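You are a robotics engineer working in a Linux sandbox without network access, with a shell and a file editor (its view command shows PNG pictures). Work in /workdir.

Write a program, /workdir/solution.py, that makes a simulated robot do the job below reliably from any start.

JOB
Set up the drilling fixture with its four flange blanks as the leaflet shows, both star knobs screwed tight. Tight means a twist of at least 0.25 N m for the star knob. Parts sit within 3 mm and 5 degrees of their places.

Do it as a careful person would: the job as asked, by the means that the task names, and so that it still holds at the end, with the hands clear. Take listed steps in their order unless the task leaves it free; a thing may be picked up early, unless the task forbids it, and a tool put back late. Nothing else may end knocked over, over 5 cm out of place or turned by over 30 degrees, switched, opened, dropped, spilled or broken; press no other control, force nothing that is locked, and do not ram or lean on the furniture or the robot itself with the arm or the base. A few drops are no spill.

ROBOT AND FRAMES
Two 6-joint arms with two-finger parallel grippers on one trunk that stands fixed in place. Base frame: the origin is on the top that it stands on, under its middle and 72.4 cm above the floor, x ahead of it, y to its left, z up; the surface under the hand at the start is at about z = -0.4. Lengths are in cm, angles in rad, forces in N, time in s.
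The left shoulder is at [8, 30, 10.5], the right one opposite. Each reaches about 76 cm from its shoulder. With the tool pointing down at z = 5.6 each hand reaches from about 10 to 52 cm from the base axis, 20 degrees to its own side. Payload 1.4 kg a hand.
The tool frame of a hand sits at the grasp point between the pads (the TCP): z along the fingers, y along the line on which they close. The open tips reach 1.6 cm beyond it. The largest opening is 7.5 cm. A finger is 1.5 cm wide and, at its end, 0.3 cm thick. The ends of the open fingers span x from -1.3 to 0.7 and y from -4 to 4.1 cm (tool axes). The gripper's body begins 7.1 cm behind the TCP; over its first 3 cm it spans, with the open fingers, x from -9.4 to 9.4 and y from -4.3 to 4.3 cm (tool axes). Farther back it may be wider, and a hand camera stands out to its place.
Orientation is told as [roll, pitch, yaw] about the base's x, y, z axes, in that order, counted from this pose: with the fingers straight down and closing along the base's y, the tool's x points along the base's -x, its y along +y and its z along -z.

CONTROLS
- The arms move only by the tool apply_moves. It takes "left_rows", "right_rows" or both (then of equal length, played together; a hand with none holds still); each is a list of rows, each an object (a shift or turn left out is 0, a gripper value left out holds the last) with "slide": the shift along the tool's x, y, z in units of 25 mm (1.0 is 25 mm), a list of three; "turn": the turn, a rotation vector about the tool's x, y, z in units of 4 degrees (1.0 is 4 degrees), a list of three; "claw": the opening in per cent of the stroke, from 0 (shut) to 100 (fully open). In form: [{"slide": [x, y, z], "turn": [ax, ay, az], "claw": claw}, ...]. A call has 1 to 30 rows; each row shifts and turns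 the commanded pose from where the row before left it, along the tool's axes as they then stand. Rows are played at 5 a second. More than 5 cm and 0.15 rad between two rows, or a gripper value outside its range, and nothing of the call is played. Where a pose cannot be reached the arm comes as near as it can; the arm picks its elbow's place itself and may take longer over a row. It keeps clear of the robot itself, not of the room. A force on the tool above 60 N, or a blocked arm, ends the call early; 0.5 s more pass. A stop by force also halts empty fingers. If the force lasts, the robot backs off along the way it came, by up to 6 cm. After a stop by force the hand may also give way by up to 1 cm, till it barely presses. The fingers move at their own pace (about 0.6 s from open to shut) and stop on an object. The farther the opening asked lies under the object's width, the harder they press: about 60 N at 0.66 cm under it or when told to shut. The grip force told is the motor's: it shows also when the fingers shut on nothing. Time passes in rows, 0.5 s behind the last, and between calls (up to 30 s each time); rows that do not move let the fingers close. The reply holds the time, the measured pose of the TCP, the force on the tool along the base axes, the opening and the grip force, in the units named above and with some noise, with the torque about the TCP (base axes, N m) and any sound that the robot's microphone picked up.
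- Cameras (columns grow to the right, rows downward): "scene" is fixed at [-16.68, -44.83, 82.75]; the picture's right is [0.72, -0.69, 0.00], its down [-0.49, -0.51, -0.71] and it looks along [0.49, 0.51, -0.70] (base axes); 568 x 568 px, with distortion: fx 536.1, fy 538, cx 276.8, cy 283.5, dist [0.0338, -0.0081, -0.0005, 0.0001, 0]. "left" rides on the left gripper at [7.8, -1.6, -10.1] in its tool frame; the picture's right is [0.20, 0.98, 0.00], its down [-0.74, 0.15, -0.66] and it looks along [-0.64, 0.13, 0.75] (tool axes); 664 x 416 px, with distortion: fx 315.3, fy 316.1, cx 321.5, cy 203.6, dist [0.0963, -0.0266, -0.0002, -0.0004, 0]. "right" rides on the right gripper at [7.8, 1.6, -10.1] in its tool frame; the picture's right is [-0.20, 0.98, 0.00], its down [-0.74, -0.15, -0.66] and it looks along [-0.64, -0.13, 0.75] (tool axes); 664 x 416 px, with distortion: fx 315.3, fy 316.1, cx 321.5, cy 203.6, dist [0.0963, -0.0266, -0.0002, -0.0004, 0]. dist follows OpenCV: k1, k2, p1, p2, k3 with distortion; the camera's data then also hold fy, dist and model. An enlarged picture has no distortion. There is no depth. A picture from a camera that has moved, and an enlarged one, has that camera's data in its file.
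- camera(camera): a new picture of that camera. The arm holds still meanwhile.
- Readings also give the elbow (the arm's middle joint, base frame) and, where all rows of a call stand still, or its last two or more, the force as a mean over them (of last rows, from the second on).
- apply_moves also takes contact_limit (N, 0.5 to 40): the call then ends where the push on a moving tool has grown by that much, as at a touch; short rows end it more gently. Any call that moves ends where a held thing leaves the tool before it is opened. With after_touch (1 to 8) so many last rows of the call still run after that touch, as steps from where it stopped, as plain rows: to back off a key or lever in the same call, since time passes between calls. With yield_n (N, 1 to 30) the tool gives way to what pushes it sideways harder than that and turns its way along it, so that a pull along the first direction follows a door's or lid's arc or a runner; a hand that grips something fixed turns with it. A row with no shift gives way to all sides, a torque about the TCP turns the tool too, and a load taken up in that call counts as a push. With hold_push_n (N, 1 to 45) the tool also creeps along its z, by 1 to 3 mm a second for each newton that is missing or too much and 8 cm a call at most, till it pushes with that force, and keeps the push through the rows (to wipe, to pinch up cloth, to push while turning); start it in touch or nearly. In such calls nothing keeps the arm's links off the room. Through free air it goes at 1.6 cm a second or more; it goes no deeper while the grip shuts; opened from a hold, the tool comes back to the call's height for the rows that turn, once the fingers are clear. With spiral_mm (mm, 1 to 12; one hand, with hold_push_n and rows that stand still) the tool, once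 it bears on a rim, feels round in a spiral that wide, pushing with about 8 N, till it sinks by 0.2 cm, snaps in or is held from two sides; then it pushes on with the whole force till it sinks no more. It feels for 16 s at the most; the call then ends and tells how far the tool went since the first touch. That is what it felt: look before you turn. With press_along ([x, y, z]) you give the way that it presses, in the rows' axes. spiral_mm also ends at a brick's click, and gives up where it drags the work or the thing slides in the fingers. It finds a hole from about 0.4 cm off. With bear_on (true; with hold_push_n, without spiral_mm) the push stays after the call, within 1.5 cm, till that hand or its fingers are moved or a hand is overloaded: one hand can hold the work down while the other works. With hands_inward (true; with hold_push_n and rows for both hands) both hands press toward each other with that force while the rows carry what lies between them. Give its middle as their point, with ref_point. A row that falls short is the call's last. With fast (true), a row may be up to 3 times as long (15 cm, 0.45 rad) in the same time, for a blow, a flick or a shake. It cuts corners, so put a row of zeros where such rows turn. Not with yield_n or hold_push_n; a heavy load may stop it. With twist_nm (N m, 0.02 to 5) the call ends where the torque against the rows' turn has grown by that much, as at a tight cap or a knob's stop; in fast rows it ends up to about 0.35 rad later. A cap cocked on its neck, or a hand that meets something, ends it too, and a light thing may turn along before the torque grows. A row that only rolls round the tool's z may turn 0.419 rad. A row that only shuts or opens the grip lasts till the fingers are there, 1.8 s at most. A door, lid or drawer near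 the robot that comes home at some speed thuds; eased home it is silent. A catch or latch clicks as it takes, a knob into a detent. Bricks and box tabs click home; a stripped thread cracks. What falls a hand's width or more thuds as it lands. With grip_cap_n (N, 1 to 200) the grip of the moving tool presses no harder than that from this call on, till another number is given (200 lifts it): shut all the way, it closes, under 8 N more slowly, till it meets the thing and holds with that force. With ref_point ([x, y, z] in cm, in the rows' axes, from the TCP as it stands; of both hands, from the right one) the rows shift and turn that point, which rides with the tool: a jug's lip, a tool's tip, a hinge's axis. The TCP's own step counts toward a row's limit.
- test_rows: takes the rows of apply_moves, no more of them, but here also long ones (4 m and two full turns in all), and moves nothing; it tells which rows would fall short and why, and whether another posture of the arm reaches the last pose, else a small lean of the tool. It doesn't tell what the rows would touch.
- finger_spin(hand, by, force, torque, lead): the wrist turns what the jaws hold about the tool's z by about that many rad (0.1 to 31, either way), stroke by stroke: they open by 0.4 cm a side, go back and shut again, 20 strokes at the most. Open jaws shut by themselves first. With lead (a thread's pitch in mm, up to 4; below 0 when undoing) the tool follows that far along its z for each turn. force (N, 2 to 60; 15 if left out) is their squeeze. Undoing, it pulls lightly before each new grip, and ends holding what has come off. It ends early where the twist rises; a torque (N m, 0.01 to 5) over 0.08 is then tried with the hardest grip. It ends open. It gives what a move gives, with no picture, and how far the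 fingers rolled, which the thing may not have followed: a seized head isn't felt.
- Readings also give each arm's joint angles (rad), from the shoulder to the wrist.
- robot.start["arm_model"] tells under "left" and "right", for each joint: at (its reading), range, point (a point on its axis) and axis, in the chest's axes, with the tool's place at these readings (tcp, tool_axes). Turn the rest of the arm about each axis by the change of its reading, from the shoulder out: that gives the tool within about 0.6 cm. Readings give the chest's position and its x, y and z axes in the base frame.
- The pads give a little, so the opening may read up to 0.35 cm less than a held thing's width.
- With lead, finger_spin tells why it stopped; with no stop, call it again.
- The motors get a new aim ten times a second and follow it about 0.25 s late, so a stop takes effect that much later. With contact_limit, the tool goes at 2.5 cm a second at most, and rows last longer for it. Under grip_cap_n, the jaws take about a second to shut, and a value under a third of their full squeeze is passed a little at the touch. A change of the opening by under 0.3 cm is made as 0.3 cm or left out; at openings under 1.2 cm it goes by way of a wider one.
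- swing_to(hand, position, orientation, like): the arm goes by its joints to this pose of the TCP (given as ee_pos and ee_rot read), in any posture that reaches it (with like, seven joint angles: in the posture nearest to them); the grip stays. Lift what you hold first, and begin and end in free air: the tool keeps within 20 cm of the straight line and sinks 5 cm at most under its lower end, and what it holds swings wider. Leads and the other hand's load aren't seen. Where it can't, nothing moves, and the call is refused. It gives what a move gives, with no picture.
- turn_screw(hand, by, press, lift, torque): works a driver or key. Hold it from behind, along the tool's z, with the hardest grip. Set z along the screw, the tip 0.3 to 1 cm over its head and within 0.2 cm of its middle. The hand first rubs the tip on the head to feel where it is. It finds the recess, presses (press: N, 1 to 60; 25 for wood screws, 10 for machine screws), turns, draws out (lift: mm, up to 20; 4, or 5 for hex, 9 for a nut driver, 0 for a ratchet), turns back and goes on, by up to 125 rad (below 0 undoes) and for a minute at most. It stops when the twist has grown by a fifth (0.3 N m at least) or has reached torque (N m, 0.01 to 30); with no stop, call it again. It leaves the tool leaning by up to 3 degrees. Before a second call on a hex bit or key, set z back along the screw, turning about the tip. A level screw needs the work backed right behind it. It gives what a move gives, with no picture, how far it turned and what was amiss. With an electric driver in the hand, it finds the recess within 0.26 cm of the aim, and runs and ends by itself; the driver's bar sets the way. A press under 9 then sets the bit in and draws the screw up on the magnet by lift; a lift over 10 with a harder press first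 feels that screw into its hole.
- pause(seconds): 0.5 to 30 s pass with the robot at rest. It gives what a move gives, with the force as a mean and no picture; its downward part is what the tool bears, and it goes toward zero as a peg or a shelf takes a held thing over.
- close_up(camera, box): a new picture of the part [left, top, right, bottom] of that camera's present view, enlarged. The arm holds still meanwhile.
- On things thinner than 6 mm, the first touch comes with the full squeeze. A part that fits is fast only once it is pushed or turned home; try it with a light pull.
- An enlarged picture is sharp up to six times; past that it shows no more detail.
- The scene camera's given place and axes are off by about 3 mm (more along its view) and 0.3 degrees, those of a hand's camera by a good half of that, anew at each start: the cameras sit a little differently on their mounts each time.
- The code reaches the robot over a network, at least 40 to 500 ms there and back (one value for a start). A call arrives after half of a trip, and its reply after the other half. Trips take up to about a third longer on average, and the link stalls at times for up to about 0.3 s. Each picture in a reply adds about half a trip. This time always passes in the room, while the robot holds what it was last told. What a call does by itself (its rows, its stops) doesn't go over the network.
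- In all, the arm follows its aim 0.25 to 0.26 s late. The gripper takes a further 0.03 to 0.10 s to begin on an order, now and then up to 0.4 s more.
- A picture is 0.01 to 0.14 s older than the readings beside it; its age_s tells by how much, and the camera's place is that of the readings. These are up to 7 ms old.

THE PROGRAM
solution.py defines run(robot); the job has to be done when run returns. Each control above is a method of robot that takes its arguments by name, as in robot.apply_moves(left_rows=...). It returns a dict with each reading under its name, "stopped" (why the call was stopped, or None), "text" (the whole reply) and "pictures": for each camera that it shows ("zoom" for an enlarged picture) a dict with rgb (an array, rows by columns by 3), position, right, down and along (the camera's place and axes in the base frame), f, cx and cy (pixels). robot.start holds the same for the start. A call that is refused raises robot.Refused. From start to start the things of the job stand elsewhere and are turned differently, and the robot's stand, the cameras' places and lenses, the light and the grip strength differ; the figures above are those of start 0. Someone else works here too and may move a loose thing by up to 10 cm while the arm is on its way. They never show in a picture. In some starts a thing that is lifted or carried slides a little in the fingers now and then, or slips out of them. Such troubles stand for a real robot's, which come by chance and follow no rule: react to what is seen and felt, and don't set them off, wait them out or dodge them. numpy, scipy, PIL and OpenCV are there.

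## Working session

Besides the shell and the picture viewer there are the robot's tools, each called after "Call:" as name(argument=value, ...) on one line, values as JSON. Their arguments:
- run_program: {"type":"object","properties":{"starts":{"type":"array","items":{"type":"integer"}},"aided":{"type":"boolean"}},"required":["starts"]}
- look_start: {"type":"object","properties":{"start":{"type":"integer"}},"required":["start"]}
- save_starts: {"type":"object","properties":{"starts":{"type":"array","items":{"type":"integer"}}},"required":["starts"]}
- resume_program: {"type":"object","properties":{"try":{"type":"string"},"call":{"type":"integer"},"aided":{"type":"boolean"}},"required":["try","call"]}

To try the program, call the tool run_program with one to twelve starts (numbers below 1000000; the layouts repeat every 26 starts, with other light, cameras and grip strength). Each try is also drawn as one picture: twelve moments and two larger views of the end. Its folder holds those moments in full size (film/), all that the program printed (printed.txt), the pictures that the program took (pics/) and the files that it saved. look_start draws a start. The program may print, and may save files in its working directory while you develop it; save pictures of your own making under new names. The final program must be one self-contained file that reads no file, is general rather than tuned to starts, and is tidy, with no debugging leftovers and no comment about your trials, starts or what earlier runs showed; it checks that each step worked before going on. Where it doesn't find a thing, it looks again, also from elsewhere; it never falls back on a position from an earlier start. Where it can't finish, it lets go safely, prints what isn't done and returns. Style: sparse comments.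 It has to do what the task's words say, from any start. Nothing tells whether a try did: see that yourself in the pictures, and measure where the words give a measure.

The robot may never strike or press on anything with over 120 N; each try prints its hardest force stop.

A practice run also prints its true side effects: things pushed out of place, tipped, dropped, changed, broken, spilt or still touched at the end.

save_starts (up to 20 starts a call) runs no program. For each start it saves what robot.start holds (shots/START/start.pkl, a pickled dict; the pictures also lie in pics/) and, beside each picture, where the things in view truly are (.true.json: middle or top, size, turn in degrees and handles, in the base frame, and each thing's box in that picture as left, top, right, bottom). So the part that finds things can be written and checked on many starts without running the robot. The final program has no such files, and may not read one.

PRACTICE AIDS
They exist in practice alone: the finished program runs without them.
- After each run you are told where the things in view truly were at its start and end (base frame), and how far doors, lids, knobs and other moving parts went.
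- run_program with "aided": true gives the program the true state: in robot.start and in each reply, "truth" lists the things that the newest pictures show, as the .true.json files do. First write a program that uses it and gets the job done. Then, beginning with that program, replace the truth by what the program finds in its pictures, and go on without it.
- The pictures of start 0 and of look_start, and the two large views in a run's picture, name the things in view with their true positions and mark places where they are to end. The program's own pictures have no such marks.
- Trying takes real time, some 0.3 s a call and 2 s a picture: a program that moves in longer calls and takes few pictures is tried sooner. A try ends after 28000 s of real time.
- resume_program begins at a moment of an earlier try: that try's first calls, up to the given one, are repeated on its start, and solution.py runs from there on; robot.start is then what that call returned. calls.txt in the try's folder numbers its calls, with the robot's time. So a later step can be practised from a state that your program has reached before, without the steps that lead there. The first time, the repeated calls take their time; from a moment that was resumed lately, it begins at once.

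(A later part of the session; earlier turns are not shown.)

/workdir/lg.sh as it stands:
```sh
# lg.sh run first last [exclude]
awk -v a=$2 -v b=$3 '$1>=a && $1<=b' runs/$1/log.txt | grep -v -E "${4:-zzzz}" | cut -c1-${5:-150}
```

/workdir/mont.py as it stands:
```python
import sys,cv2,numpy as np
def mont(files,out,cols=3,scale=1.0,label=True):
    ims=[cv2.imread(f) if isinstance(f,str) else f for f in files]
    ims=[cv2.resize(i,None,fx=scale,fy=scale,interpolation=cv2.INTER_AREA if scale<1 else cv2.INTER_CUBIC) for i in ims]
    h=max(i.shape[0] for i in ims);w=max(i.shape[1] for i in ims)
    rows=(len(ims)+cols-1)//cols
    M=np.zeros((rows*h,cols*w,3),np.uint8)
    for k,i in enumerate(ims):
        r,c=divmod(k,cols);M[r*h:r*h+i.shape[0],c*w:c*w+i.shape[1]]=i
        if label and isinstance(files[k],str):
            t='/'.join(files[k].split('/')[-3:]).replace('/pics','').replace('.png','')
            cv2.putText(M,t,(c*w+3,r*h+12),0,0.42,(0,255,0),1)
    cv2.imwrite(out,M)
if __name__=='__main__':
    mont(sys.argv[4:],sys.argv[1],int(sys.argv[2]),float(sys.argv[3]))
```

```bash
cd /workdir && ./lg.sh 032_start66 600 780 '' 220 | head -120
```

```text
600 1165s   spot clamp 0.85 0.83 moved 0.01 0.17 -0.19; tilt 1 low -0.20
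602 1168s   spot clamp 0.77 1.00 moved 0.03 -0.02 0.07; tilt 1 low -0.12
609 1179s   settle 0.4 0.1 0.5 -1.4 0.6 0.5;
612 1182s   held 0.66 0.72 change -0.3 -0.1 -0.3 -0.3 -0.3 0.3; vs plan 8.9 -0.1 4. ; open 2.58
615 1187s PRINT Trying again: TEST SLIP clamp
617 1190s   travel right lag -1. -19. 18. -8. 3. 1.;
618 1190s   note 44. -58. 12.; []
618 1190s PICK clamp right 43.7 -51.3 0.9; lean 7 w 2.6 price 2.5 -> 7. 0. 3.6;
619 1197s   travel right lag 1. 18. 16. -12. -7. -10.;
620 1197s   spot clamp 0.83 0.81 moved -0.1 0.06 0. ; tilt 2 low -0.07
622 1200s   spot clamp 0.86 0.92 moved -0.06 -0.04 -0.03; tilt 2 low -0.10
624 1204s   settle 0.4 0.2 1.2 0.3 0.4 0. ;
627 1207s   held 0.84 0.63 change 0.1 -0.4 -0.1 1.4 0.2 -0.1; vs plan -0.3 -0.4 -1. ; open 2.58
630 1213s PRINT Trying again: TEST SLIP clamp
632 1216s   travel right lag -1. -10. 3. -1. 3. 0.;
633 1216s   note 46. -42. 20.; []
633 1216s PICK clamp right 47. -52.4 0.9; lean 15 w 2.6 price 3.0 -> 7. 0. 3.6;
634 1220s   travel right lag 3. 3. 5. -13. -14. 14.;
635 1220s   spot clamp 0.67 0.84 moved 0.01 -0.11 0.27; tilt 177 low -0.20
635 1220s PICK clamp right 55. -57.7 0.9; lean 38 w 2.6 price 9.8 -> -7. -0. 3.6;
636 1226s   travel right lag -7. 9. 42. -29. 17. 16.;
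637 1226s   spot clamp 0.82 0.80 moved 0.02 -0.03 -0.18; tilt 1 low -0.22
639 1228s   spot clamp 0.81 1.00 moved 0.07 0.16 -0.01; tilt 1 low -0.22
645 1238s   settle -1.6 -1.6 -1.1 -0.6 0.1 0.6;
648 1241s   held 0.57 0.63 change -1.3 -0.3 -1.2 0.1 0.1 0. ; vs plan 1.4 -0.3 0.6; open 2.58
649 1247s   travel right lag 12. -19. -6. -28. -24. -14.;
650 1247s   held 0.65 0.63 change 0. 0.1 0. -0.2 0. 0.2; vs plan 1.4 -0.2 0.7; open 2.58
651 1247s     plate 0.64 246 corr 0.3 0.2 0.8; off 9.1 3.4 -0.7 0.5 -2.5 -0.1;
654 1251s     plate 0.65 234 corr -0.1 -0.2 -0.5; off 7.1 1.5 -1.3 0.4 -2. -0.2;
655 1251s   held 0.68 0.63 change -0.1 -0. 0.1 0. -0.1 -0.1; vs plan 1.4 -0.2 0.7; open 2.58
657 1253s     plate 0.64 226 corr 0.2 0.3 -0. ; off 5.7 1.3 -0.3 -0.3 -0.1 -0.1;
659 1255s     plate 0.65 227 corr 0.4 0.6 0.2; off 5.1 1.4 -0.4 -0. -0. -0.4;
661 1257s     plate 0.64 220 corr -0. -0.2 -0.2; off 3.5 1.4 -1.2 -0.1 0.4 -0.3;
663 1259s     plate 0.64 217 corr -0. -0.1 0. ; off 3. 1.5 -1.5 0. 0.5 -0.6;
665 1260s     plate 0.64 219 corr -0. -0.3 -0.3; off 1.8 0.9 -2.4 -0.2 0.8 -0.7;
667 1262s     plate 0.65 217 corr -0.2 -0.6 0.3; off 1.5 0.4 -2.4 -0.5 1. -0.4;
669 1264s     plate 0.65 218 corr 0. 0.3 -0.2; off 1.5 0.5 -2.5 -0.5 1. -0.5;
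671 1266s     plate 0.66 218 corr -0. 0. 0.; off 1.5 0.5 -2.5 -0.5 1. -0.5;
673 1268s     plate 0.65 218 corr 0. -0. -0.; off 1.5 0.5 -2.6 -0.5 1. -0.5;
675 1270s     plate 0.66 211 corr 0.5 -0.7 -0.3; off 1.2 0.5 -3. -0.6 1.2 -0.8;
677 1272s     plate 0.66 211 corr 0.1 -0.1 -0.3; off 0.9 0.4 -2.3 -0.6 1.2 -0.9;
679 1274s     plate 0.66 211 corr 0. -0.4 -0.2; off 0.5 0.2 -2.7 -0.7 1.4 -1. ;
680 1276s   lowered 0.77 1.1 1. 4.8 0.2 -0.4 -1. ; F [-0.1, 1.0, -1.1]
683 1281s     plate 0.64 265 corr -0.5 0.8 0.6; off -0.5 -0.2 37.7 0.3 -0.1 0.5;
684 1281s   held 0.66 0.54 change 0. 0.1 -0. -0.2 -0. 0.2; vs plan 1.4 -0.2 0.7; open 2.58
684 1281s   SEATED clamp -0.5 -0.3 -0.1 0.1 -0.1 0.5; F [-2.2, -0.3, 4.0]
687 1286s     plate 0.71 246 corr 1.2 0.5 -0.2;
688 1286s   DONE clamp 0.81 0.64 0.2 0.2 0.3 -0.9 -0. -0.6;
688 1286s PICK clamp right 47. -52.5 1. ; lean -165 w 2.6 price 112.4 -> -34.1 -15.8 0.9;
689 1292s   travel right lag 4. 24. -14. 8. -4. -13.;
690 1292s   spot clamp 0.69 0.82 moved 0.07 0.12 0.01; tilt 177 low -0.18
692 1294s   spot clamp 0.67 0.91 moved -0.1 -0.13 0.04; tilt 175 low -0.23
694 1298s   settle -0.4 -0.4 -1.4 -0.4 -0.1 0.1;
697 1301s   held 0.70 0.72 change -0.6 -0.6 -0.1 -4. 0.8 1.1; vs plan 0.7 -0.6 1.9; open 2.61
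698 1309s   travel right lag 8. 8. 15. -61. 51. -15.;
699 1309s   held 0.60 0.72 change -0.1 -0.1 0.3 -0.2 -0.2 -0. ; vs plan 0.7 -0.7 2.2; open 2.61
704 1316s   spot clamp 0.73 0.79 moved -0.36 0.87 -1.21; tilt 179 low 0.05
704 1316s PICK clamp left 16.3 7.3 1. ; lean 180 w 2.6 price 107.5 -> -27.5 -3.8 0.9;
705 1326s   travel right lag -3. 14. -22. 19. -15. 9.;
707 1333s   travel left lag -3. -21. 12. -8. 15. -21.;
708 1333s   spot clamp 0.82 0.94 moved -0.43 -0.32 -0.09; tilt 179 low -0.04
710 1336s   spot clamp 0.78 0.94 moved 0. 0.01 -0.05; tilt 179 low -0.08
711 1338s   settle -0.9 0.2 1.9 0.6 0.1 0. ;
714 1341s   held 0.70 0.70 change 0. -0.2 -0.1 -0.9 -0.2 0. ; vs plan 1.5 -0.2 -1.9; open 2.58
715 1346s   travel left lag 8. 0. 5. -68. 20. -24.;
716 1346s   held 0.67 0.70 change 0. 0. -0. -0.1 -0. -0.1; vs plan 1.5 -0.2 -1.9; open 2.58
722 1353s   note 23. 14. 6.; ['clamp']
722 1353s   spot clamp 0.15 0.95 moved -0.4 -0.14 -0.19; tilt 116 low 0.06
722 1353s PRINT Trying again: the clamp is not where it was
724 1353s   note -18. -6. 150.; ['clamp']
725 1353s   note -18. -6. 150.; ['clamp']
726 1353s   note -18. -6. 150.; ['clamp']
727 1353s   note -18. -6. 150.; ['clamp']
728 1353s   note -18. -6. 150.; ['clamp']
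729 1353s   note -18. -6. 150.; ['clamp']
730 1353s   note -18. -6. 150.; ['clamp']
731 1353s   note -18. -6. 150.; ['clamp']
733 1388s   travel left lag 2. 25. -28. 20. -14. 15.;
734 1391s   travel right lag 11. -12. 15. 11. 17. 9.;
735 1391s   note 0. -35. 20.; ['clamp']
736 1397s   travel right lag -2. 27. -34. -4. -14. -18.;
737 1404s   travel left lag -1. -20. 12. -9. -21. -24.;
738 1404s   note 31. 22. 14.; []
738 1404s PICK clamp right 25.3 -0.4 0.9; lean -0 w 2.6 price 2.3 -> 7. 0. 3.6;
739 1413s   travel left lag 6. 29. -32. 16. 10. 15.;
740 1419s   travel right lag -5. 24. 3. -3. -11. -4.;
741 1419s   spot clamp 0.75 0.99 moved 0.49 -0.01 0.5 ; tilt 176 low -0.21
741 1419s PICK clamp left 25.8 -0.4 1. ; lean 172 w 2.6 price 110.0 -> -30.2 -17.9 0.9;
742 1427s   travel right lag -9. -25. -18. 14. 19. 17.;
743 1432s   travel left lag -2. 20. -5. -2. -16. 16.;
744 1432s   spot clamp 0.74 1.00 moved -0.31 0.12 0.02; tilt 177 low -0.20
746 1435s   spot clamp 0.73 1.00 moved -0.08 -0.06 0.03; tilt 178 low -0.14
748 1438s   settle -0.9 0.9 0.5 -0. 0.4 -0.3;
751 1442s   held 0.54 0.71 change -0.8 -0.2 -0.4 -0.7 0.2 -0.3; vs plan 0.1 -0.2 -0.8; open 2.61
752 1446s   travel left lag 11. -26. 4. 2. -74. -21.;
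753 1446s   held 0.59 0.70 change 0.5 -0.1 0.2 -0.2 -0.9 0.2; vs plan 0.5 -0.3 -0.6; open 2.61
758 1453s   spot clamp 0.79 0.98 moved -0.64 -1.42 -1.06; tilt 179 low -0.11
758 1453s PICK clamp right 13.4 1.1 0.9; lean -158 w 2.6 price 105.0 -> 25.6 -1.8 0.9;
759 1461s   travel left lag 6. 13. -10. 10. 10. -16.;
761 1470s   travel right lag 3. 17. 3. -9. 2. 10.;
762 1470s   spot clamp 0.76 0.84 moved 0.08 0.3 0.03; tilt 179 low -0.06
764 1472s   spot clamp 0.78 0.96 moved 0.05 -0.02 0. ; tilt 179 low -0.04
766 1476s   settle -0.2 1.4 -0.1 -0.5 -0. 0.3;
769 1479s   held 0.71 0.71 change -0.4 -0.1 -0.5 -0.5 -0.1 0.2; vs plan -0.1 -0.1 -0.3; open 2.58
771 1490s   travel right lag 1. 14. 9. 12. 51. -16.;
772 1490s   held 0.62 0.71 change -0. 0. -0. 0.2 -0.1 -0.1; vs plan -0.1 -0. -0.3; open 2.58
777 1497s   spot clamp 0.71 0.75 moved 0.88 0.9 -1.09; tilt 179 low -0.02
777 1497s PICK clamp right 25.3 -53.4 0.9; lean 180 w 2.6 price 109.3 -> -33.1 -19.3 0.9;
778 1503s   travel right lag 6. 11. 4. -9. -12. -12.;
779 1503s   spot clamp 0.70 0.86 moved -0.06 0.05 -0.04; tilt 180 low -0.07
```

```bash
cd /workdir && cat ov.py; ls runs/032_start66/ov | grep -E '^(635|637|690|692|704|708|741|744|758|762)' ; cat src/85_handle.py
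```

```text
# ov.py dir first last [pattern]: montage of the overlays
import sys,glob,cv2,os
from mont import mont
F=[f for f in sorted(glob.glob(f'runs/{sys.argv[1]}/ov/*{sys.argv[4] if len(sys.argv)>4 else ""}.jpg')) if int(sys.argv[2])<=int(os.path.basename(f)[:4])<=int(sys.argv[3])]
I=[cv2.imread(f) for f in F];I=[cv2.resize(i,None,fx=240/i.shape[0],fy=240/i.shape[0],interpolation=cv2.INTER_AREA) for i in I]
import numpy as np
rows=[[]]
for i in I:
    if sum(j.shape[1] for j in rows[-1])+i.shape[1]>1700: rows.append([])
    rows[-1].append(i)
W=max(sum(j.shape[1] for j in r) for r in rows)
cv2.imwrite('/tmp/a.png',np.vstack([np.hstack(r+[np.zeros((240,W-sum(j.shape[1] for j in r),3),np.uint8)]) for r in rows]))


# ---------------------------------------------------------------- handling the parts

GRIP_FORCE = 30
STAND_OFF = 0.6


class Seat(Site):
    """A part's place on the fixture. It slides there by 'depth' from where it engages, the last 'slack' by itself."""
    care = 45

    def __init__(self, plate, kind, at, height, depth, slack):
        super().__init__(kind, plate @ frame([*at, height], about(2, PI / 2)))
        self.depth, self.slack, self.rise = depth, slack, depth + 1.5

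    def holds(self, thing):
        off = difference(self.pose, resting(thing) if self.kind in ('washer', 'spring') else thing.pose)
        return (thing.kind == self.kind and norm(off[:2]) < 0.3 and abs(off[2]) < 0.25 + self.slack / 2 and
                abs(thing.pose[2, 2]) > 0.99)


def nearest(poses, to):
    return poses[np.einsum('kij,ij->k', poses[:, :3, :3], to[:3, :3]).argmax()]


def resting(thing):
    """The part's pose, freed of a tilt that is only the fit's scatter."""
    pose = thing.pose
    if thing.kind in ('washer', 'spring') and pose[2, 2] < -0.3:
        pose = thing.flipped().pose
    return swayed(thing.solid, pose, np.r_[0, 0, 0, rotvec(turn_onto(pose[:3, 2], EZ))]) if pose[2, 2] > 0.955 else pose


def site_of(room, thing):
    pose = resting(thing)
    site = Site(thing.kind, shifted(pose, max(room.level - apply(pose, thing.solid.hull)[:, 2].min(), 0) * EZ), thing)
    x, y, z = apply(inverse(room.plate), pose[:3, 3])
    if cdist([(x, y)], STUDS).min() < 0.7:
        site.rise = max(site.rise, STUD_HEIGHT + 1.2 - z)
    return site


def spot(survey, arm, thing):
    """Looks at a loose part from close by and brings its pose up to date."""
    room, centre = arm.room, thing.centre()
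    view = arm.look(centre, thing.solid.reach + 3.5)
    view = unexplained(room, view) if room.over_plate(centre) else room.bare(view)
    near = view.facing(centre, 1.5 * thing.solid.reach, 24)
    starts = [thing.pose @ frame(x * EX) for x in ((0, -1.2, 1.2) if thing.kind == 'clamp' else [0])]
    found = max((refit(near, Thing(thing.kind, pose), room.near(thing)) for pose in starts), key=lambda t: t.merit)
    rival = found.score < 0.7 and identify(room, view, centre, [thing.kind], 2.2)
    if rival and rival.merit > 1.1 * found.merit and all(
            norm(other.centre() - rival.centre()) > 1.5 for other in room.loose
            if other is not thing and other.kind == thing.kind):
        found = rival
    if thing.kind in ('pin', 'clamp'):
        found = right_way_up(near, found, room.near(thing))
    if found.score < 0.42 or found.shown < 0.25 or not room.has_room_for(found):
        survey.refute(thing)
        survey.note(arm.look())
        raise Trouble('the %s is not where it was' % thing.kind)
    moved = norm(found.centre() - centre) + 5 * angle_between(resting(found)[:3, 2], resting(thing)[:3, 2])
    thing.pose, thing.eye, thing.quality, thing.weight = found.pose, found.eye, found.quality, max(thing.weight, 0.6)
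    return moved


def approach(survey, move):
    """Takes the open hand to above the part; returns whether the move still suits what it sees there."""
    arm, thing = move.arm, move.source.thing
    blocks = arm.room.blocks(without=[thing])
    opening = min((min(move.width + extra, arm.STROKE) for extra in (1.0, 1.4, 2.0)),
                  key=lambda o: crowding(placed(move.tool[None], wary_hand(o)), blocks)[0] - o -
                  9 * min(arm.body_clearance(arm.joints_for(move.tool), hand_beads(o), []), 2.5))
    arm.rig.use(arm)
    arm.travel(arm.joints_for(shifted(move.tool, move.source.rise * way_out(move.tool))), opening)
    moved = spot(survey, arm, thing)
    tool = nearest(site_of(arm.room, thing).poses() @ inverse(move.hold), move.tool)
    before, now = price_approach(arm, np.array([move.tool, tool]), np.full(2, move.width), move.source.rise, blocks)
    suits = moved < 3 and (now < before + 12 or moved < 0.7 + 0.4 * thing.setbacks)
    thing.setbacks += not suits
    return suits


def pick(survey, move):
    arm, thing, out, opening = move.arm, move.source.thing, way_out(move.tool), move.arm.opening

    def aim():
        return nearest(Site(thing.kind, resting(thing), thing).poses() @ inverse(move.hold), move.tool)

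    tool = aim()
    try:
        arm.glide([shifted(tool, 0.9 * move.source.rise * out), shifted(tool, 0.9 * out)])
        if spot(survey, arm, thing) > 1.3:
            raise Trouble('the %s has moved' % thing.kind)
        tool = aim()
        arm.settle(tool, 0.2 if move.awkward else 0.12)
        arm.grip(0, grip_cap_n=GRIP_FORCE)
        if not any(-0.55 < arm.opening - grip[0] < 0.35 + 0.8 * move.awkward for grip in GRIPS[thing.kind]):
            arm.grip(opening)
            raise Trouble('the fingers missed the %s' % thing.kind)
        arm.held = Thing(thing.kind, inverse(arm.pose()) @ tool @ move.hold)
        arm.held.pose[1, 3], arm.held.width, arm.held.score = move.hold[1, 3], arm.opening, 0.6
        survey.last_taken = thing.kind
        survey.forget(thing)
    finally:
        arm.glide([shifted(tool, move.source.rise * out)], free=False)
    measure_held(arm)


def line_of_sight(arm):
    return unit(arm.held.centre() - arm.calibration.mount[:3, 3])


def measure_held(arm):
    """Finds out how the part sits between the fingers; returns how far it has slid."""
    held = arm.held
    if not arm.holds_on():
        raise Trouble('the %s has slipped out' % held.kind)
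    view = arm.look(apply(arm.pose(), held.centre()), 1.3 * held.solid.reach + 1.3)
    view.pose = arm.calibration.mount
    near = view.facing(held.centre(), held.solid.reach + 1.3, 40)
    covers = [Thing(t.kind, inverse(arm.pose()) @ t.pose, t.solid) for t in arm.room.furniture if t.kind == 'stud']
    axis = held.pose[:3, 2]
    square = swayed(held.solid, held.pose, np.r_[0, 0, 0, rotvec(turn_onto(axis, axis * [1, 0, 1]))])
    likely = [held.pose] + [square] * (abs(held.pose[1, 2]) > 0.08).item()
    if held.kind == 'knob':
        likely += [held.pose @ frame(R=about(2, turn)) for turn in (-0.26, 0.26)]
    others = [frame([x, 0, 1.2 + z], about(1, turn)) @ shifted(square, -1.2 * EZ)
              for x, z, turn in itertools.product((0, -0.4, 0.4), (0, 0.4, -0.4, 0.8), (0, -0.25, 0.25))]
    sigma = (0.3, 0.05, 0.3, 0.03, 0.12, 0.05)
    fits = [refit(near, held, covers, sigma, 0.07, 1.0)]
    for starts in (likely, others):
        fits += [refit(near, Thing(held.kind, pose), covers, sigma, 0.25, 1.0) for pose in starts]
        best = max(fits, key=lambda found: found.score + 0.02 * (found in fits[:2]))
        if best.score > max(0.75 * held.score, 0.38):
            break
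    if best.score < 0.3:
        raise Trouble('the %s does not show between the fingers' % held.kind)
    step, sight = best.centre() - held.centre(), line_of_sight(arm)
    turn = angle_between(best.pose[:3, 2], held.pose[:3, 2])
    scatter = 0.5 * (step @ sight) * sight * (norm(np.cross(step, sight)) < 0.07)
    held.pose, held.score = shifted(best.pose, -scatter), best.score
    return norm(step) + 4 * turn


def bring(arm, site, check=True):
    """Carries the held part to above a site; returns the tool's pose for setting it down there."""
    for _ in range(3):
        (price,), (tool,) = price_site(arm, site, arm.held.pose[None], np.array([arm.opening]))
        if price >= NEVER:
            raise Trouble('the %s cannot be set down as it is held' % site.kind)
        arm.travel(arm.joints_for(shifted(tool, site.rise * EZ)))
        if not check or measure_held(arm) < 0.4:
            break
    return nearest(site.poses() @ inverse(arm.held.pose), tool)


def let_go(arm, rise):
    thing = Thing(arm.held.kind, arm.pose() @ arm.held.pose)
    arm.grip(min(arm.held.width + 1.2, arm.STROKE))
    arm.held = None
    arm.glide([shifted(arm.pose(), rise * way_out(arm.pose()))], free=False)
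    return thing


def put_down(survey, arm, site, check=True):
    tool = bring(arm, site, check)
    arm.glide([shifted(tool, 0.7 * EZ)], free=False)
    arm.glide([shifted(tool, -0.2 * EZ)], step=0.2, free=False)
    thing = let_go(arm, site.rise)
    thing.quality, thing.eye = survey.SETTLED / 2, arm.pose()[:3, 3]
    survey.add(thing)
    spot(survey, arm, thing)


def misfit(arm, seat, above):
    """Shift and turn, in the base's axes, from the held part to a pose above its seat."""
    part = arm.pose() @ arm.held.pose
    R = nearest(seat.poses(), part)[:3, :3] if seat.kind == 'clamp' else upright(part)[:3, :3]
    return np.r_[seat.pose[:3, 3] + above * EZ - part[:3, 3], rotvec(R @ part[:3, :3].T)]


def tool_over(arm, seat, above):
    part, off = arm.pose() @ arm.held.pose, misfit(arm, seat, above)
    return frame(part[:3, 3] + off[:3], rot(off[3:]) @ part[:3, :3]) @ inverse(arm.held.pose)


def line_up(arm, seat):
    """Sets the joints so that lowering the shoulder alone takes the part into its seat's mouth."""
    mouth = {'washer': 0.035, 'knob': 0.04, 'clamp': 0.045}.get(seat.kind, 0.06)
    allowed = np.array([mouth, mouth, 1, 0.02, 0.02, 0.02 if seat.kind == 'clamp' else 1])
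    for attempt in range(12):
        off = misfit(arm, seat, seat.depth)
        J = arm.jacobian((arm.pose() @ arm.held.pose)[:3, 3])
        swept = (np.eye(6) - np.outer(J[:, 1] / J[2, 1], np.eye(6)[2])) / (allowed * (1 + attempt / 8))[:, None]
        if norm(swept @ off) < 1.2 and off[2] < -0.1:
            return
        step = fewest_joints(swept @ J, swept @ off,
                             ([5], [3, 5], [4, 5], [3, 4, 5], [0, 3, 4, 5], [2, 3, 4, 5], [0, 2, 3, 4, 5]))
        gap = J[2] @ step - off[2]
        if not 0.25 < gap < 1.0:
            step[1] = (STAND_OFF - gap) / J[2, 1]
        arm.move([arm.q + step])
        arm.sight_plate(arm.look(), learn=False)


def lower_shoulder(arm, by):
    tip = (arm.pose() @ arm.held.pose)[:3, 3]
    step = -by / arm.jacobian(tip)[2, 1] * np.eye(6)[1]
    arm.play(arm.led(np.linspace(arm.q, arm.q + step, 3 + int(abs(by) / 0.25))[1:]))


def engage(arm, seat):
    """Brings the held part into the mouth of its seat, feeling along the way in which the camera is least sure."""
    if not arm.sight_plate(arm.look()):
        raise Trouble('the plate does not show')
    arm.regain_track()
    for farther in (0, 0.12, -0.15, 0.32, -0.35, 0, 0.55, -0.55):
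        arm.glide([tool_over(arm, seat, seat.depth + STAND_OFF)])
        arm.sight_plate(arm.look(), learn=False)
        measure_held(arm)
        seen, arm.held.pose = arm.held.pose, shifted(arm.held.pose, farther * line_of_sight(arm))
        line_up(arm, seat)
        for push in (0.5, 0.9):
            lower_shoulder(arm, push + max(farther, 0) - misfit(arm, seat, seat.depth)[2])
            if misfit(arm, seat, seat.depth)[2] > 0.3 + 0.7 * max(farther, 0):
                return
        arm.held.pose = seen
        arm.glide([shifted(arm.pose(), 0.9 * EZ)], free=False)
    raise Trouble('the %s does not find its seat' % seat.kind)


def push_home(arm, seat):
    """Slides the engaged part down, rocking it where it sticks."""
    track = tool_over(arm, seat, 0)

    def tool_at(height):
        return shifted(track, (seat.pose[2, 3] + height - (track @ arm.held.pose)[2, 3]) * EZ)

    if seat.depth > 1.5:
        arm.glide([tool_at(1.0)], step=0.4, free=False)
    for push, rocking in ((0.1, 0), (0.6, 0), (0.8, 0.03), (1.4, 0.06)):
        if rocking:
            goal = tool_at(-misfit(arm, seat, 0)[2] - push)
            ways = [rocking * about(2, a)[0] for a in np.arange(0, 4 * PI, 1.0)]
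            arm.glide([frame(goal[:3, 3] + 4 * way, rot(way) @ goal[:3, :3]) for way in ways], step=0.3, free=False)
        arm.glide([tool_at(seat.slack - push)], step=0.2, free=False)
        arm.sight_plate(arm.look(), learn=False)
        measure_held(arm)
        off = misfit(arm, seat, 0)
        if norm(off[:2]) > 0.9:
            break
        if -off[2] < 0.12 + 1.5 * seat.slack + min(push, 0.8) / 3:
            return
        if seat.kind == 'clamp':
            track = tool_over(arm, seat, 0)
    raise Trouble('the %s does not go home' % seat.kind)


def inspect(arm, thing):
    """What the hand camera shows of a part on the fixture."""
    arm.sight_plate(arm.look(), learn=False, extra=[thing])
    near = arm.look(thing.centre(), thing.solid.reach + 1.5).facing(thing.centre(), thing.solid.reach + 1, 30)
    starts = [thing.pose]
    if thing.kind == 'knob':
        starts = [thing.pose @ frame(z * EZ, about(2, turn)) for z in (0, 0.4, -0.4) for turn in (0, -0.26, 0.26)]
    return max((refit(near, Thing(thing.kind, pose), arm.room.near(thing), (0.1, 0.1, 0.3, 0.03, 0.03, 0.15), 0.25)
                for pose in starts), key=lambda found: found.score)


def fit(survey, arm, seat):
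    tool = bring(arm, seat)
    try:
        engage(arm, seat)
        push_home(arm, seat)
    except Trouble:
        if arm.holds_on():
            arm.failures.append(tool)
            arm.rise_to(tool[2, 3] + seat.rise)
            raise
    least = 0.3 if arm.holds_on() else 0.55
    let_go(arm, max(seat.rise, 3))
    found = inspect(arm, Thing(seat.kind, seat.pose))
    if found.score < least or not seat.holds(found):
        survey.doubt(seat.centre(), 8)
        if found.score > 0.55:
            survey.add(found)
        survey.note(arm.look())
        raise Trouble('the %s does not sit right' % seat.kind)
    arm.room.fitted.append(Thing(seat.kind, seat.pose))
```

```bash
cd /workdir && cat exp/dbg.py exp/full.py exp/cfg.py; cat dev.py; cat src/35_parts.py
```

```text
import re
class Dbg:
    """Logs calls and overlays while developing."""
    def __init__(s,rig,limit=1200,troubles=5):
        s.t0=time.time();s.limit=limit;s.tr=0;import builtins
        def pr(*a,**k):
            if k: return builtins.print(*a,**k)
            s.log('PRINT',*a);str(a[0]).startswith('Trying') or builtins.print(' '.join(map(str,a))[-400:]);s.tr+=str(a[0]).startswith('Trying')
            if s.tr>troubles: s.tr=-99;raise RuntimeError('too many troubles')
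        globals()['print']=pr
        s.rig=rig;s.f=open('log.txt','w',buffering=1);s.n=0;s.time=0;s.k=0;s.truth=[];s.fits=[];os.makedirs('ov',exist_ok=True);np.set_printoptions(precision=3,suppress=True,linewidth=200)
        call=rig.call
        def spy(c,**k):
            r=call(c,**k);s.n+=1;s.time=r.get('time',s.time);s.truth=r.get('truth',s.truth)
            if 'time' in r: s.reply=r
            if time.time()-s.t0>s.limit: raise RuntimeError('time limit')
            if r.get('stopped'): s.log('STOP',r['stopped'])
            for l in r.get('text','').split('\n'):
                if c!='close_up' and l and not re.match('time|(left|right)_(ee|con|mean|torq|open|grasp|joint|elb)|chest|stopped|.* joints allow|stops so far|hardest press',l): s.log('TEXT',l[:200])
            return r
        rig.call=spy
    def log(s,*a): print(s.n,'%.0fs'%s.time,*[' '.join(str(x).replace('[',' ').replace(']',';').split()) if isinstance(x,np.ndarray) else x for x in a],file=s.f)
    def show(s,view,things,text):
        sc=240/max(view.rgb.shape[:2]) if view.rgb.shape[0]==view.rgb.shape[1] else 1
        im=cv2.resize((255*(view.rgb[...,::-1]/255.)**.7).astype(np.uint8),None,fx=sc,fy=sc,interpolation=cv2.INTER_CUBIC)
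        for t,c in things:
            for u in (outline(view,t.solid,t.pose,[(o.solid,o.pose) for o in c])[1]+.5)*sc-.5: cv2.circle(im,tuple(np.round(u*16).astype(int)),10,(0,255,0),-1,cv2.LINE_AA,4)
        t='%d %s'%(s.n,text);cv2.putText(im,t,(2,11),0,.4,(0,0,0),3);cv2.putText(im,t,(2,11),0,.4,(255,255,255),1)
        cv2.imwrite('ov/%04d_%s.jpg'%(s.n,text.split()[0]),im)
    def wrap(s,name,before=None,after=None,owner=None):
        f=getattr(owner,name) if owner else globals()[name]
        def g(*a,**k):
            try: before and before(*a,**k)
            except Exception as e: s.log('HOOK',name,repr(e))
            r=f(*a,**k)
            try: after and after(r,*a,**k)
            except Exception as e: s.log('HOOK',name,repr(e))
            return r
        if owner: setattr(owner,name,g)
        else: globals()[name]=g
    def hook(s):
        L=s.log;mm=lambda e:np.r_[e[:3]*10,e[3:]/DEG].round(1)
        def rf(r,view,thing,covers,*a,**k): s.all=getattr(s,'all',[]);s.all=s.all[:1]+s.all[1:][-60:]+[r];s.V={id(x):s.V[id(x)] for x in s.all[:-1]};s.V[id(r)]=(view,covers)
        s.wrap('refit',after=rf)
        def sh(r,tag):
            v,c=s.V[id(r)];s.show(v,[(r,c)],'%s %s %.2f %.1f'%(tag,r.kind,r.score,r.shown));s.fits.append(dict(n=s.n,tag=tag,kind=r.kind,pose=r.pose,png=cv2.imencode('.png',v.rgb)[1],free=cv2.imencode('.png',v.free)[1],f=v.f,c=v.centre,vpose=v.pose))
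        def spo(sv,a,t,f=globals()['spot']):
            s.all=[];p=t.centre();room=sv.room
            try: return f(sv,a,t)
            finally:
                r=([x for x in s.all if x.pose is t.pose]+s.all[:1])[0]
                L('  spot',r.kind,'%.2f %.2f'%(r.score,r.shown),'moved',(r.centre()-p).round(2),'tilt %.0f'%(angle_between(r.pose[:3,2],EZ)/DEG),'low %.2f'%(apply(r.pose,r.solid.hull)[:,2].min()-room.level));sh(r,'spot')
        globals()['spot']=spo
        lean=lambda h:np.arctan2(-h[0,2],-h[2,2])/DEG
        def pk(sv,m): s.move=m;L('PICK',m.source.kind,m.arm.name,m.source.centre().round(1),'lean %.0f w %.1f price %.1f'%(lean(m.hold),m.width,m.price),'->',apply(inverse(s.rig.room.plate),m.target.centre()).round(1))
        s.wrap('approach',before=pk)
        def mh0(arm): s.h0=arm.held.pose
        def mh(r,arm): s.last=[f for f in s.all if f.score==arm.held.score][-1];L('  held %.2f %.2f'%(s.last.score,s.last.shown),'change',mm(np.r_[arm.held.pose[:3,3]-s.h0[:3,3],rotvec(arm.held.pose[:3,:3]@s.h0[:3,:3].T)]),'vs plan',(10*(arm.held.pose[:3,3]-s.move.hold[:3,3])).round(1),'open',arm.opening);sh(s.last,'held')
        s.wrap('measure_held',mh0,mh)
        s.wrap('settle',after=lambda r,a,p,t:L('  settle',mm(difference(p,a.pose()))),owner=Arm)
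        def sp0(a,view,**k): s.p0=a.pose()
        def sp(r,a,view,**k):
            if not s.rig.room.unknown_height:
                L('    plate',r and '%.2f %d'%(r.score,r.count),'corr',mm(difference(s.p0,a.pose()))[:3],*(['off',mm(misfit(a,s.seat,s.seat.depth))] if a.held and getattr(s,'seat',0) else []))
                if not r or k.get('learn',True): s.show(view,[(t,s.rig.room.fitted) for t in fixture(s.rig.room.plate)],'plate')
        s.wrap('sight_plate',sp0,sp,owner=Arm)
        def en(a,seat): s.seat=seat
        s.wrap('engage',en)
        def ls(r,a,by): L('  lowered %.2f'%by,mm(misfit(a,s.seat,s.seat.depth)),'F',s.reply[a.name+'_contact_force'])
        s.wrap('lower_shoulder',after=ls)
        s.moves=[]
        def pl0(a,path,*x,**k): s.m0=dict(n=s.n,arm=a.name,q0=a.q,c0=a.command,cmd=np.array(path),lead=a.lead.copy(),want=vars(s).pop('want',None),held=bool(a.held))
        s.wrap('play',pl0,lambda r,a,*x,**k:s.moves.append(dict(s.m0,q1=a.q,open=a.opening,F=a.force)),owner=Arm)
        s.wrap('move',lambda a,path,*x:setattr(s,'want',np.array(path)),owner=Arm)
        s.sh=sh;s.mm=mm
        s.wrap('push_home',after=lambda r,a,seat:L('  SEATED',seat.kind,mm(misfit(a,seat,0)),'F',s.reply[a.name+'_contact_force']))
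        def ins(r,a,seat): L('  DONE %s %.2f %.2f'%(r.kind,r.score,r.shown),mm(difference(seat.pose,r.pose)));sh(r,'done')
        s.wrap('inspect',after=ins)
        s.wrap('note',after=lambda r,sv,v:L('  note',v.pose[:3,3].round(),sv.missing()),owner=Survey)
        s.wrap('reach',after=lambda r,t:L('REACH',t.arm.name,'lean %.0f stroke %.0f price %.1f gap %.2f'%(lean(t.stroke.hold),t.stroke.angle/DEG,t.stroke.price,t.gap())),owner=Turner)
        s.wrap('swing',after=lambda r,t,a,b,*x,**k:b>a and L('  swing %.2f twist %.2f'%(b,t.twist()),t.arm.opening,t.arm.force,'off',mm(difference(t.tools(b),t.arm.pose()))),owner=Turner)
        s.wrap('travel',after=lambda r,a,*x:L('  travel',a.name,'lag',(1000*(a.command-a.q)).round()),owner=Arm)
job=run
def run(robot):
    cv2.setNumThreads(1);t0=time.time();H=SimpleNamespace(survey=None);init=Rig.__init__
    def made(rig,robot):
        init(rig,robot);H.rig=rig;H.D=D=Dbg(rig,9000,45);D.hook()
        def looked(sv,rig):
            H.survey=sv;room=rig.room;pickle.dump(dump_state(rig,sv),open('survey.pkl','wb'));D.log('SURVEY missing',sv.missing(),'real %.0f'%(time.time()-t0))
            leaf=[t for t in room.furniture if t.kind=='leaflet'][0];v=rig.overlook(leaf.centre(),24);g=np.mgrid[29.7:0:150j,-21:21:210j]
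            a=sample(v.rgb,v.project(apply(leaf.pose,np.dstack([g[1],g[0],0*g[0]]))));v=rig.overlook(room.plate[:3,3],16);g=np.mgrid[0:-2.2:20j,-12.5:12.5:210j]
            b=sample(v.rgb,v.project(apply(room.plate,np.dstack([g[1],0*g[0]-8.5,g[0]]))));cv2.imwrite('leaf.jpg',np.vstack([a,b])[...,::-1])
        D.wrap('look_round',after=looked)
        D.wrap('next_move',lambda *a:pickle.dump(dump_state(rig,H.survey,False),open('s%d.pkl'%D.n,'wb')))
    Rig.__init__=made;N=int(os.getcwd().split('start')[-1].split('_')[0]);rng=np.random.default_rng(N)
    if N in ONLY: STEPS[:]=[s for s in STEPS if s[0] in ONLY[N]]
    drops=list(DROPS.get(N,[]));eng=engage
    def dropping(arm,seat):
        if seat.kind in drops:
            drops.remove(seat.kind);arm.glide([shifted(arm.pose(),2*EZ),shifted(arm.pose(),2*EZ+about(2,rng.uniform(0,7))[0]*rng.uniform(1,3.5))]);arm.grip(arm.opening+.8);arm.grip(0);raise Trouble('TEST DROP '+seat.kind)
        eng(arm,seat)
    globals()['engage']=dropping
    slips=list(SLIPS.get(N,[]));pk=pick
    def slipping(sv,m):
        pk(sv,m);a=m.arm
        if m.source.kind in slips:
            slips.remove(m.source.kind);d=unit((m.target.centre()-a.pose()[:3,3])*[1,1,0])*rng.uniform(1,6)+rng.uniform(2,5)*EZ
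            path=a.line([shifted(a.pose(),1.5*EZ)],1);a.play(a.led(path));path=a.line([shifted(a.pose(),d)],1.5)
            if a.clearance(path,a.shape(),a.room.blocks()).min()<.5 or a.solve(shifted(a.pose(),d))[1]<.05: path=[a.q]
            a.play(a.led(path),a.opening+.5);a.tracked or a.regain_track();a.grip(0);raise Trouble('TEST SLIP '+m.source.kind)
    globals()['pick']=slipping
    if N in SLIPS: Turner.tighten=lambda t:0
    try:
        job(robot);cv2.imwrite('end.jpg',H.rig.overlook(H.rig.room.plate[:3,3]+2*EZ,15).rgb[...,::-1])
    except Exception: print(traceback.format_exc())
    if H.survey: pickle.dump(dump_state(H.rig,H.survey),open('state.pkl','wb'))
    pickle.dump(H.D.fits,open('fits.pkl','wb'));pickle.dump(H.D.moves,open('moves.pkl','wb'));T=open('log.txt').read();print('real',round(time.time()-t0),'calls',H.D.n,'troubles',T.count('Trying'),'leant',T.count('leant'),'blocked',T.count('was blocked'))
ONLY={}
DROPS={}
SLIPS={n:['pin','ball','puck','spring','flange','clamp','clamp','washer','knob','knob','knob'] for n in (33,35,36,37,38,58,74,66)}
import sys;sys.path.insert(0,'/workdir')
from lib import *
from mont import mont
import pickle,time,json,glob,os
np.set_printoptions(precision=3,suppress=True,linewidth=170)
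def mkview(p): return View(p['rgb'],p['f'],(p['cx'],p['cy']),camera_pose(p))
def draw(view,items,scale=1,gamma=0.8,col=(0,255,0),text=None):
    im=cv2.resize((255*(view.rgb[...,::-1]/255.)**gamma).astype(np.uint8),None,fx=scale,fy=scale,interpolation=cv2.INTER_CUBIC)
    for it in items:
        _,uv,n=outline(view,it[0],it[1],it[2] if len(it)>2 else ())
        for u in (uv+.5)*scale-.5: cv2.circle(im,tuple(np.round(u*16).astype(int)),12,col,-1,cv2.LINE_AA,4)
    if text: 
        for i,t in enumerate(text.split('\n')): cv2.putText(im,t,(2,11+12*i),0,.4,(0,0,0),3);cv2.putText(im,t,(2,11+12*i),0,.4,(255,255,255),1)
    return im
def rawview(S):
    K=np.array([[S['f'],0,S['cx']],[0,S['fy'],S['cy']],[0,0,1]]);K2=K.copy();K2[1,1]=K[0,0]
    return View(cv2.undistort(S['rgb'],K,np.array(S['dist']),None,K2),S['f'],(S['cx'],S['cy']),camera_pose(S))
def eepose(r,h): return frame(r[h+'_ee_pos'],Rotation.from_euler('xyz',r[h+'_ee_rot']).as_matrix()@TOOL_DOWN)
class Still:
    """Offline stand-in that crops the start pictures."""
    class Refused(Exception): pass
    def __init__(s,n): s.start=pickle.load(open(f'/workdir/shots/{n}/start.pkl','rb'))
    def close_up(s,camera,box):
        v=rawview(s.start['pictures'][camera]);l,t,r,b=map(int,box)
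        return {'pictures':{'zoom':dict(rgb=v.rgb[t:b,l:r],f=v.f,cx=v.centre[0]-l,cy=v.centre[1]-t)}}
def loadview(f):
    p=json.load(open(f[:-3]+'json'));p['rgb']=cv2.imread(f)[...,::-1].copy();return mkview(p)
KIND={'locating pin':'pin','flange blank':'flange','tooling ball':'ball','brass setting puck':'puck','lift spring':'spring','bridge clamp':'clamp','thick washer':'washer','star knob':'knob'}
def logview(e): return View(cv2.imdecode(e['png'],1),e['f'],e['c'],e['pose'],cv2.imdecode(e['free'],0))
def loadrun(d):
    log=pickle.load(open(d+'/log.pkl','rb'));I=log[0];room=Room();room.plate=I['plate'];room.level=room.plate[2,3]-PLATE_HEIGHT
    room.furniture=fixture(room.plate)+[Thing('leaflet',I['furn'][3],LEAFLET)]+[Thing('board',p,b[0]) for p,b in zip(I['furn'][4:],BOARDS)]
    return room,I,log[1:]
RUNS=[0,1,3,8,13,14,15,17,19,24]
exec(open('/workdir/exp/state.py').read())
def offline(f):
    S=pickle.load(open(f,'rb'))
    if S.get('start') is None: S['start']=pickle.load(open(os.path.dirname(f)+'/survey.pkl','rb'))['start']
    return load_state(SimpleNamespace(),S)
def pic(run,n):
    calls=[int(l.split()[0]) for l in open(f'/workdir/runs/{run}/calls.txt') if 'close_up' in l]
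    fs=sorted(glob.glob(f'/workdir/runs/{run}/pics/*_zoom.png'),key=lambda f:int(os.path.basename(f).split('_')[0]))
    return fs[calls.index(n)] if n in calls and calls.index(n)<len(fs) else None
def at(run,n):
    """state at close_up call n: rig, survey, arm that moved last, its view"""
    ks=sorted(int(os.path.basename(f)[1:-4]) for f in glob.glob(f'/workdir/runs/{run}/s[0-9]*.pkl'));k=max([x for x in ks if x<n] or ks[:1])
    S=pickle.load(open(f'/workdir/runs/{run}/s{k}.pkl','rb'));S['start']=pickle.load(open(f'/workdir/runs/{run}/survey.pkl','rb'))['start'];rig,s=load_state(SimpleNamespace(),S)
    for m in pickle.load(open(f'/workdir/runs/{run}/moves.pkl','rb')):
        if m['n']<n: a=rig.arms[m['arm']=='right'];a.heading=np.clip(a.heading+(m['q1']-m['q0'])/.006,-1,1);a.q=m['q1'];a.opening=m.get('open',4.5);a.bias=0*a.bias
    f=pic(run,n)
    if not f: return rig,s,a,None
    v=loadview(f);v.pose=a.pose()@a.calibration.mount
    return rig,s,a,a.masked(v)


def star(tip, valley):
    share = np.array([-0.12, 0.12, 0.3, 0.5, 0.7])
    radii = np.tile([tip, tip, valley + 0.09, valley, valley + 0.09], 8)
    a = ((np.arange(8)[:, None] + share + 0.5) * PI / 4).ravel()
    return np.c_[radii * np.cos(a), radii * np.sin(a)]


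RIM = 1
SHANK = [(0, 0), (0.45, 0, RIM), (0.595, 0.28), (0.595, 1.4, RIM)]
SOLIDS = {
    'pin': Solid(Turned(SHANK + [(1.595, 1.4, RIM), (1.595, 2.4, RIM), (0.775, 2.4, RIM), (0.775, 3.35),
                                 (0.575, 3.7, RIM), (0, 3.7)])),
    'ball': Solid(Turned(SHANK + [(1.095, 1.4, RIM), (1.095, 2.6, RIM), (0.4, 2.6, RIM), (0.4, 3.6), (0, 3.6)]),
                  Sphere(0.885, 4.3)),
    'puck': Solid(Turned(SHANK + [(1.295, 1.4, RIM), (1.295, 3.82), (1.235, 3.9, RIM), (0, 3.9)])),
    'spring': Solid(Turned([(0.59, 0), (0.91, 0.08, RIM), (0.91, 2.9), (0.865, 3.04, RIM), (0.59, 3.01, RIM)]),
                    spacing=0.15),
    'flange': Solid(Turned([(0.8, 0), (2.6, 0.06, RIM), (2.6, 0.9), (2.53, 0.99, RIM), (1.6, 1.06, RIM), (1.6, 2.1),
                            (1.52, 2.19, RIM), (0.87, 2.2, RIM)]), spacing=0.25),
    'washer': Solid(Turned([(0.53, 0), (1.24, 0.05, RIM), (1.24, 0.7), (1.18, 0.79, RIM), (0.63, 0.8, RIM)]),
                    spacing=0.15),
    'knob': Solid(Prism(star(2.05, 1.7), 1.0, 2.28, [(0, 0, 0.545)]),
                  Turned([(0.5, 0), (1.095, 0, RIM), (1.095, 1.0), (0.5, 1.0)]), spacing=0.15),
    'clamp': Solid(Prism(rectangle(12, 2.6), 0.6, 1.9, [(0, 0, 0.555)], sharp=True),
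                   *(Turned([(0, 0), (0.55, 0, RIM), (0.7, 0.6), (0, 0.6)], (x, 0)) for x in (-4.5, 4.5)), spacing=0.3),
}
LANDMARKS = {kind: Solid(*SOLIDS[kind].pieces, spacing=0.6) for kind in ('flange', 'puck')}

PLATE_SIZE, PLATE_HEIGHT, STUD_HEIGHT = (25.02, 17.02), 2.2, 6.97
PIN_HOLES = [(x, y) for x in (-7, 7) for y in (4.5, -4.5)]
BALL_HOLE, PUCK_HOLE = (0, -4.5), (0, 4.5)
HOLES = PIN_HOLES + [BALL_HOLE, PUCK_HOLE]
STUDS = [(-7, 0), (7, 0)]
STUD = Solid(Turned([(0, 0), (0.485, 0, RIM), (0.485, STUD_HEIGHT - 0.15), (0.42, STUD_HEIGHT, RIM), (0, STUD_HEIGHT)]),
             spacing=0.4)
PLATE = Solid(Prism(rectangle(*PLATE_SIZE), -PLATE_HEIGHT, 0, [(x, y, 0.595) for x, y in HOLES]), spacing=0.6)
PLATE.blocks.append(slab(31, 3, -PLATE_HEIGHT, -0.3))
LUG = np.array(list(itertools.product((12.5, 15.1), (-1.3, 1.3), (-PLATE_HEIGHT, -1.1))))
LEAFLET_SLOPE = 60 * DEG
LEAFLET = Solid(Prism(rectangle(42, 29.7) + [0, 14.85], -0.05, 0), spacing=1.0)
LEAFLET.blocks = [slab(44, 31, -1, 0.7, (0, 15.5)), slab(44, 18, -9, 0, (0, 15)), slab(44, 8, -22, 0, (0, 15))]
BOARDS = [(Solid(Prism(rectangle(19.05, 12), 0, 1.98), spacing=0.6), -1),
          (Solid(Prism(rectangle(14, 9.6), 0, 1.2), spacing=0.6), 1)]
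```

```bash
cd /workdir && python ov.py 032_start66 590 800 spot; cat t_a.py
```

```text
from dev import *
for n in (488,490):
    rig,s=offline(f'runs/031_start32/s{n}.pkl');t=[t for t in rig.room.loose if t.kind=='clamp'][0];a=rig.arms[1]
    for flip in (0,1):
      if flip: t.pose=t.flipped().pose
      for sb in (0,3):
        t.setbacks=sb;site=site_of(rig.room,t);P,W,C=holds('clamp',True);p,T=price_site(a,site,P,W);k=(p+C).argmin();q,room=a.solve(T[k])
        B=rig.room.blocks(without=[t]);g=[clearance(placed(T[k],wary_hand(3.2)),[b]) for b in B]
        print(n,flip,sb,'%.0f %.0f'%(p[k],C[k]),(p<NEVER).sum(),q.round(2),room.round(2),np.min(g).round(2),B[np.argmin(g)].half,t.pose[:3,0].round(2))
print([(x.kind,x.pose[:3,3].round()) for x in rig.room.furniture])
```

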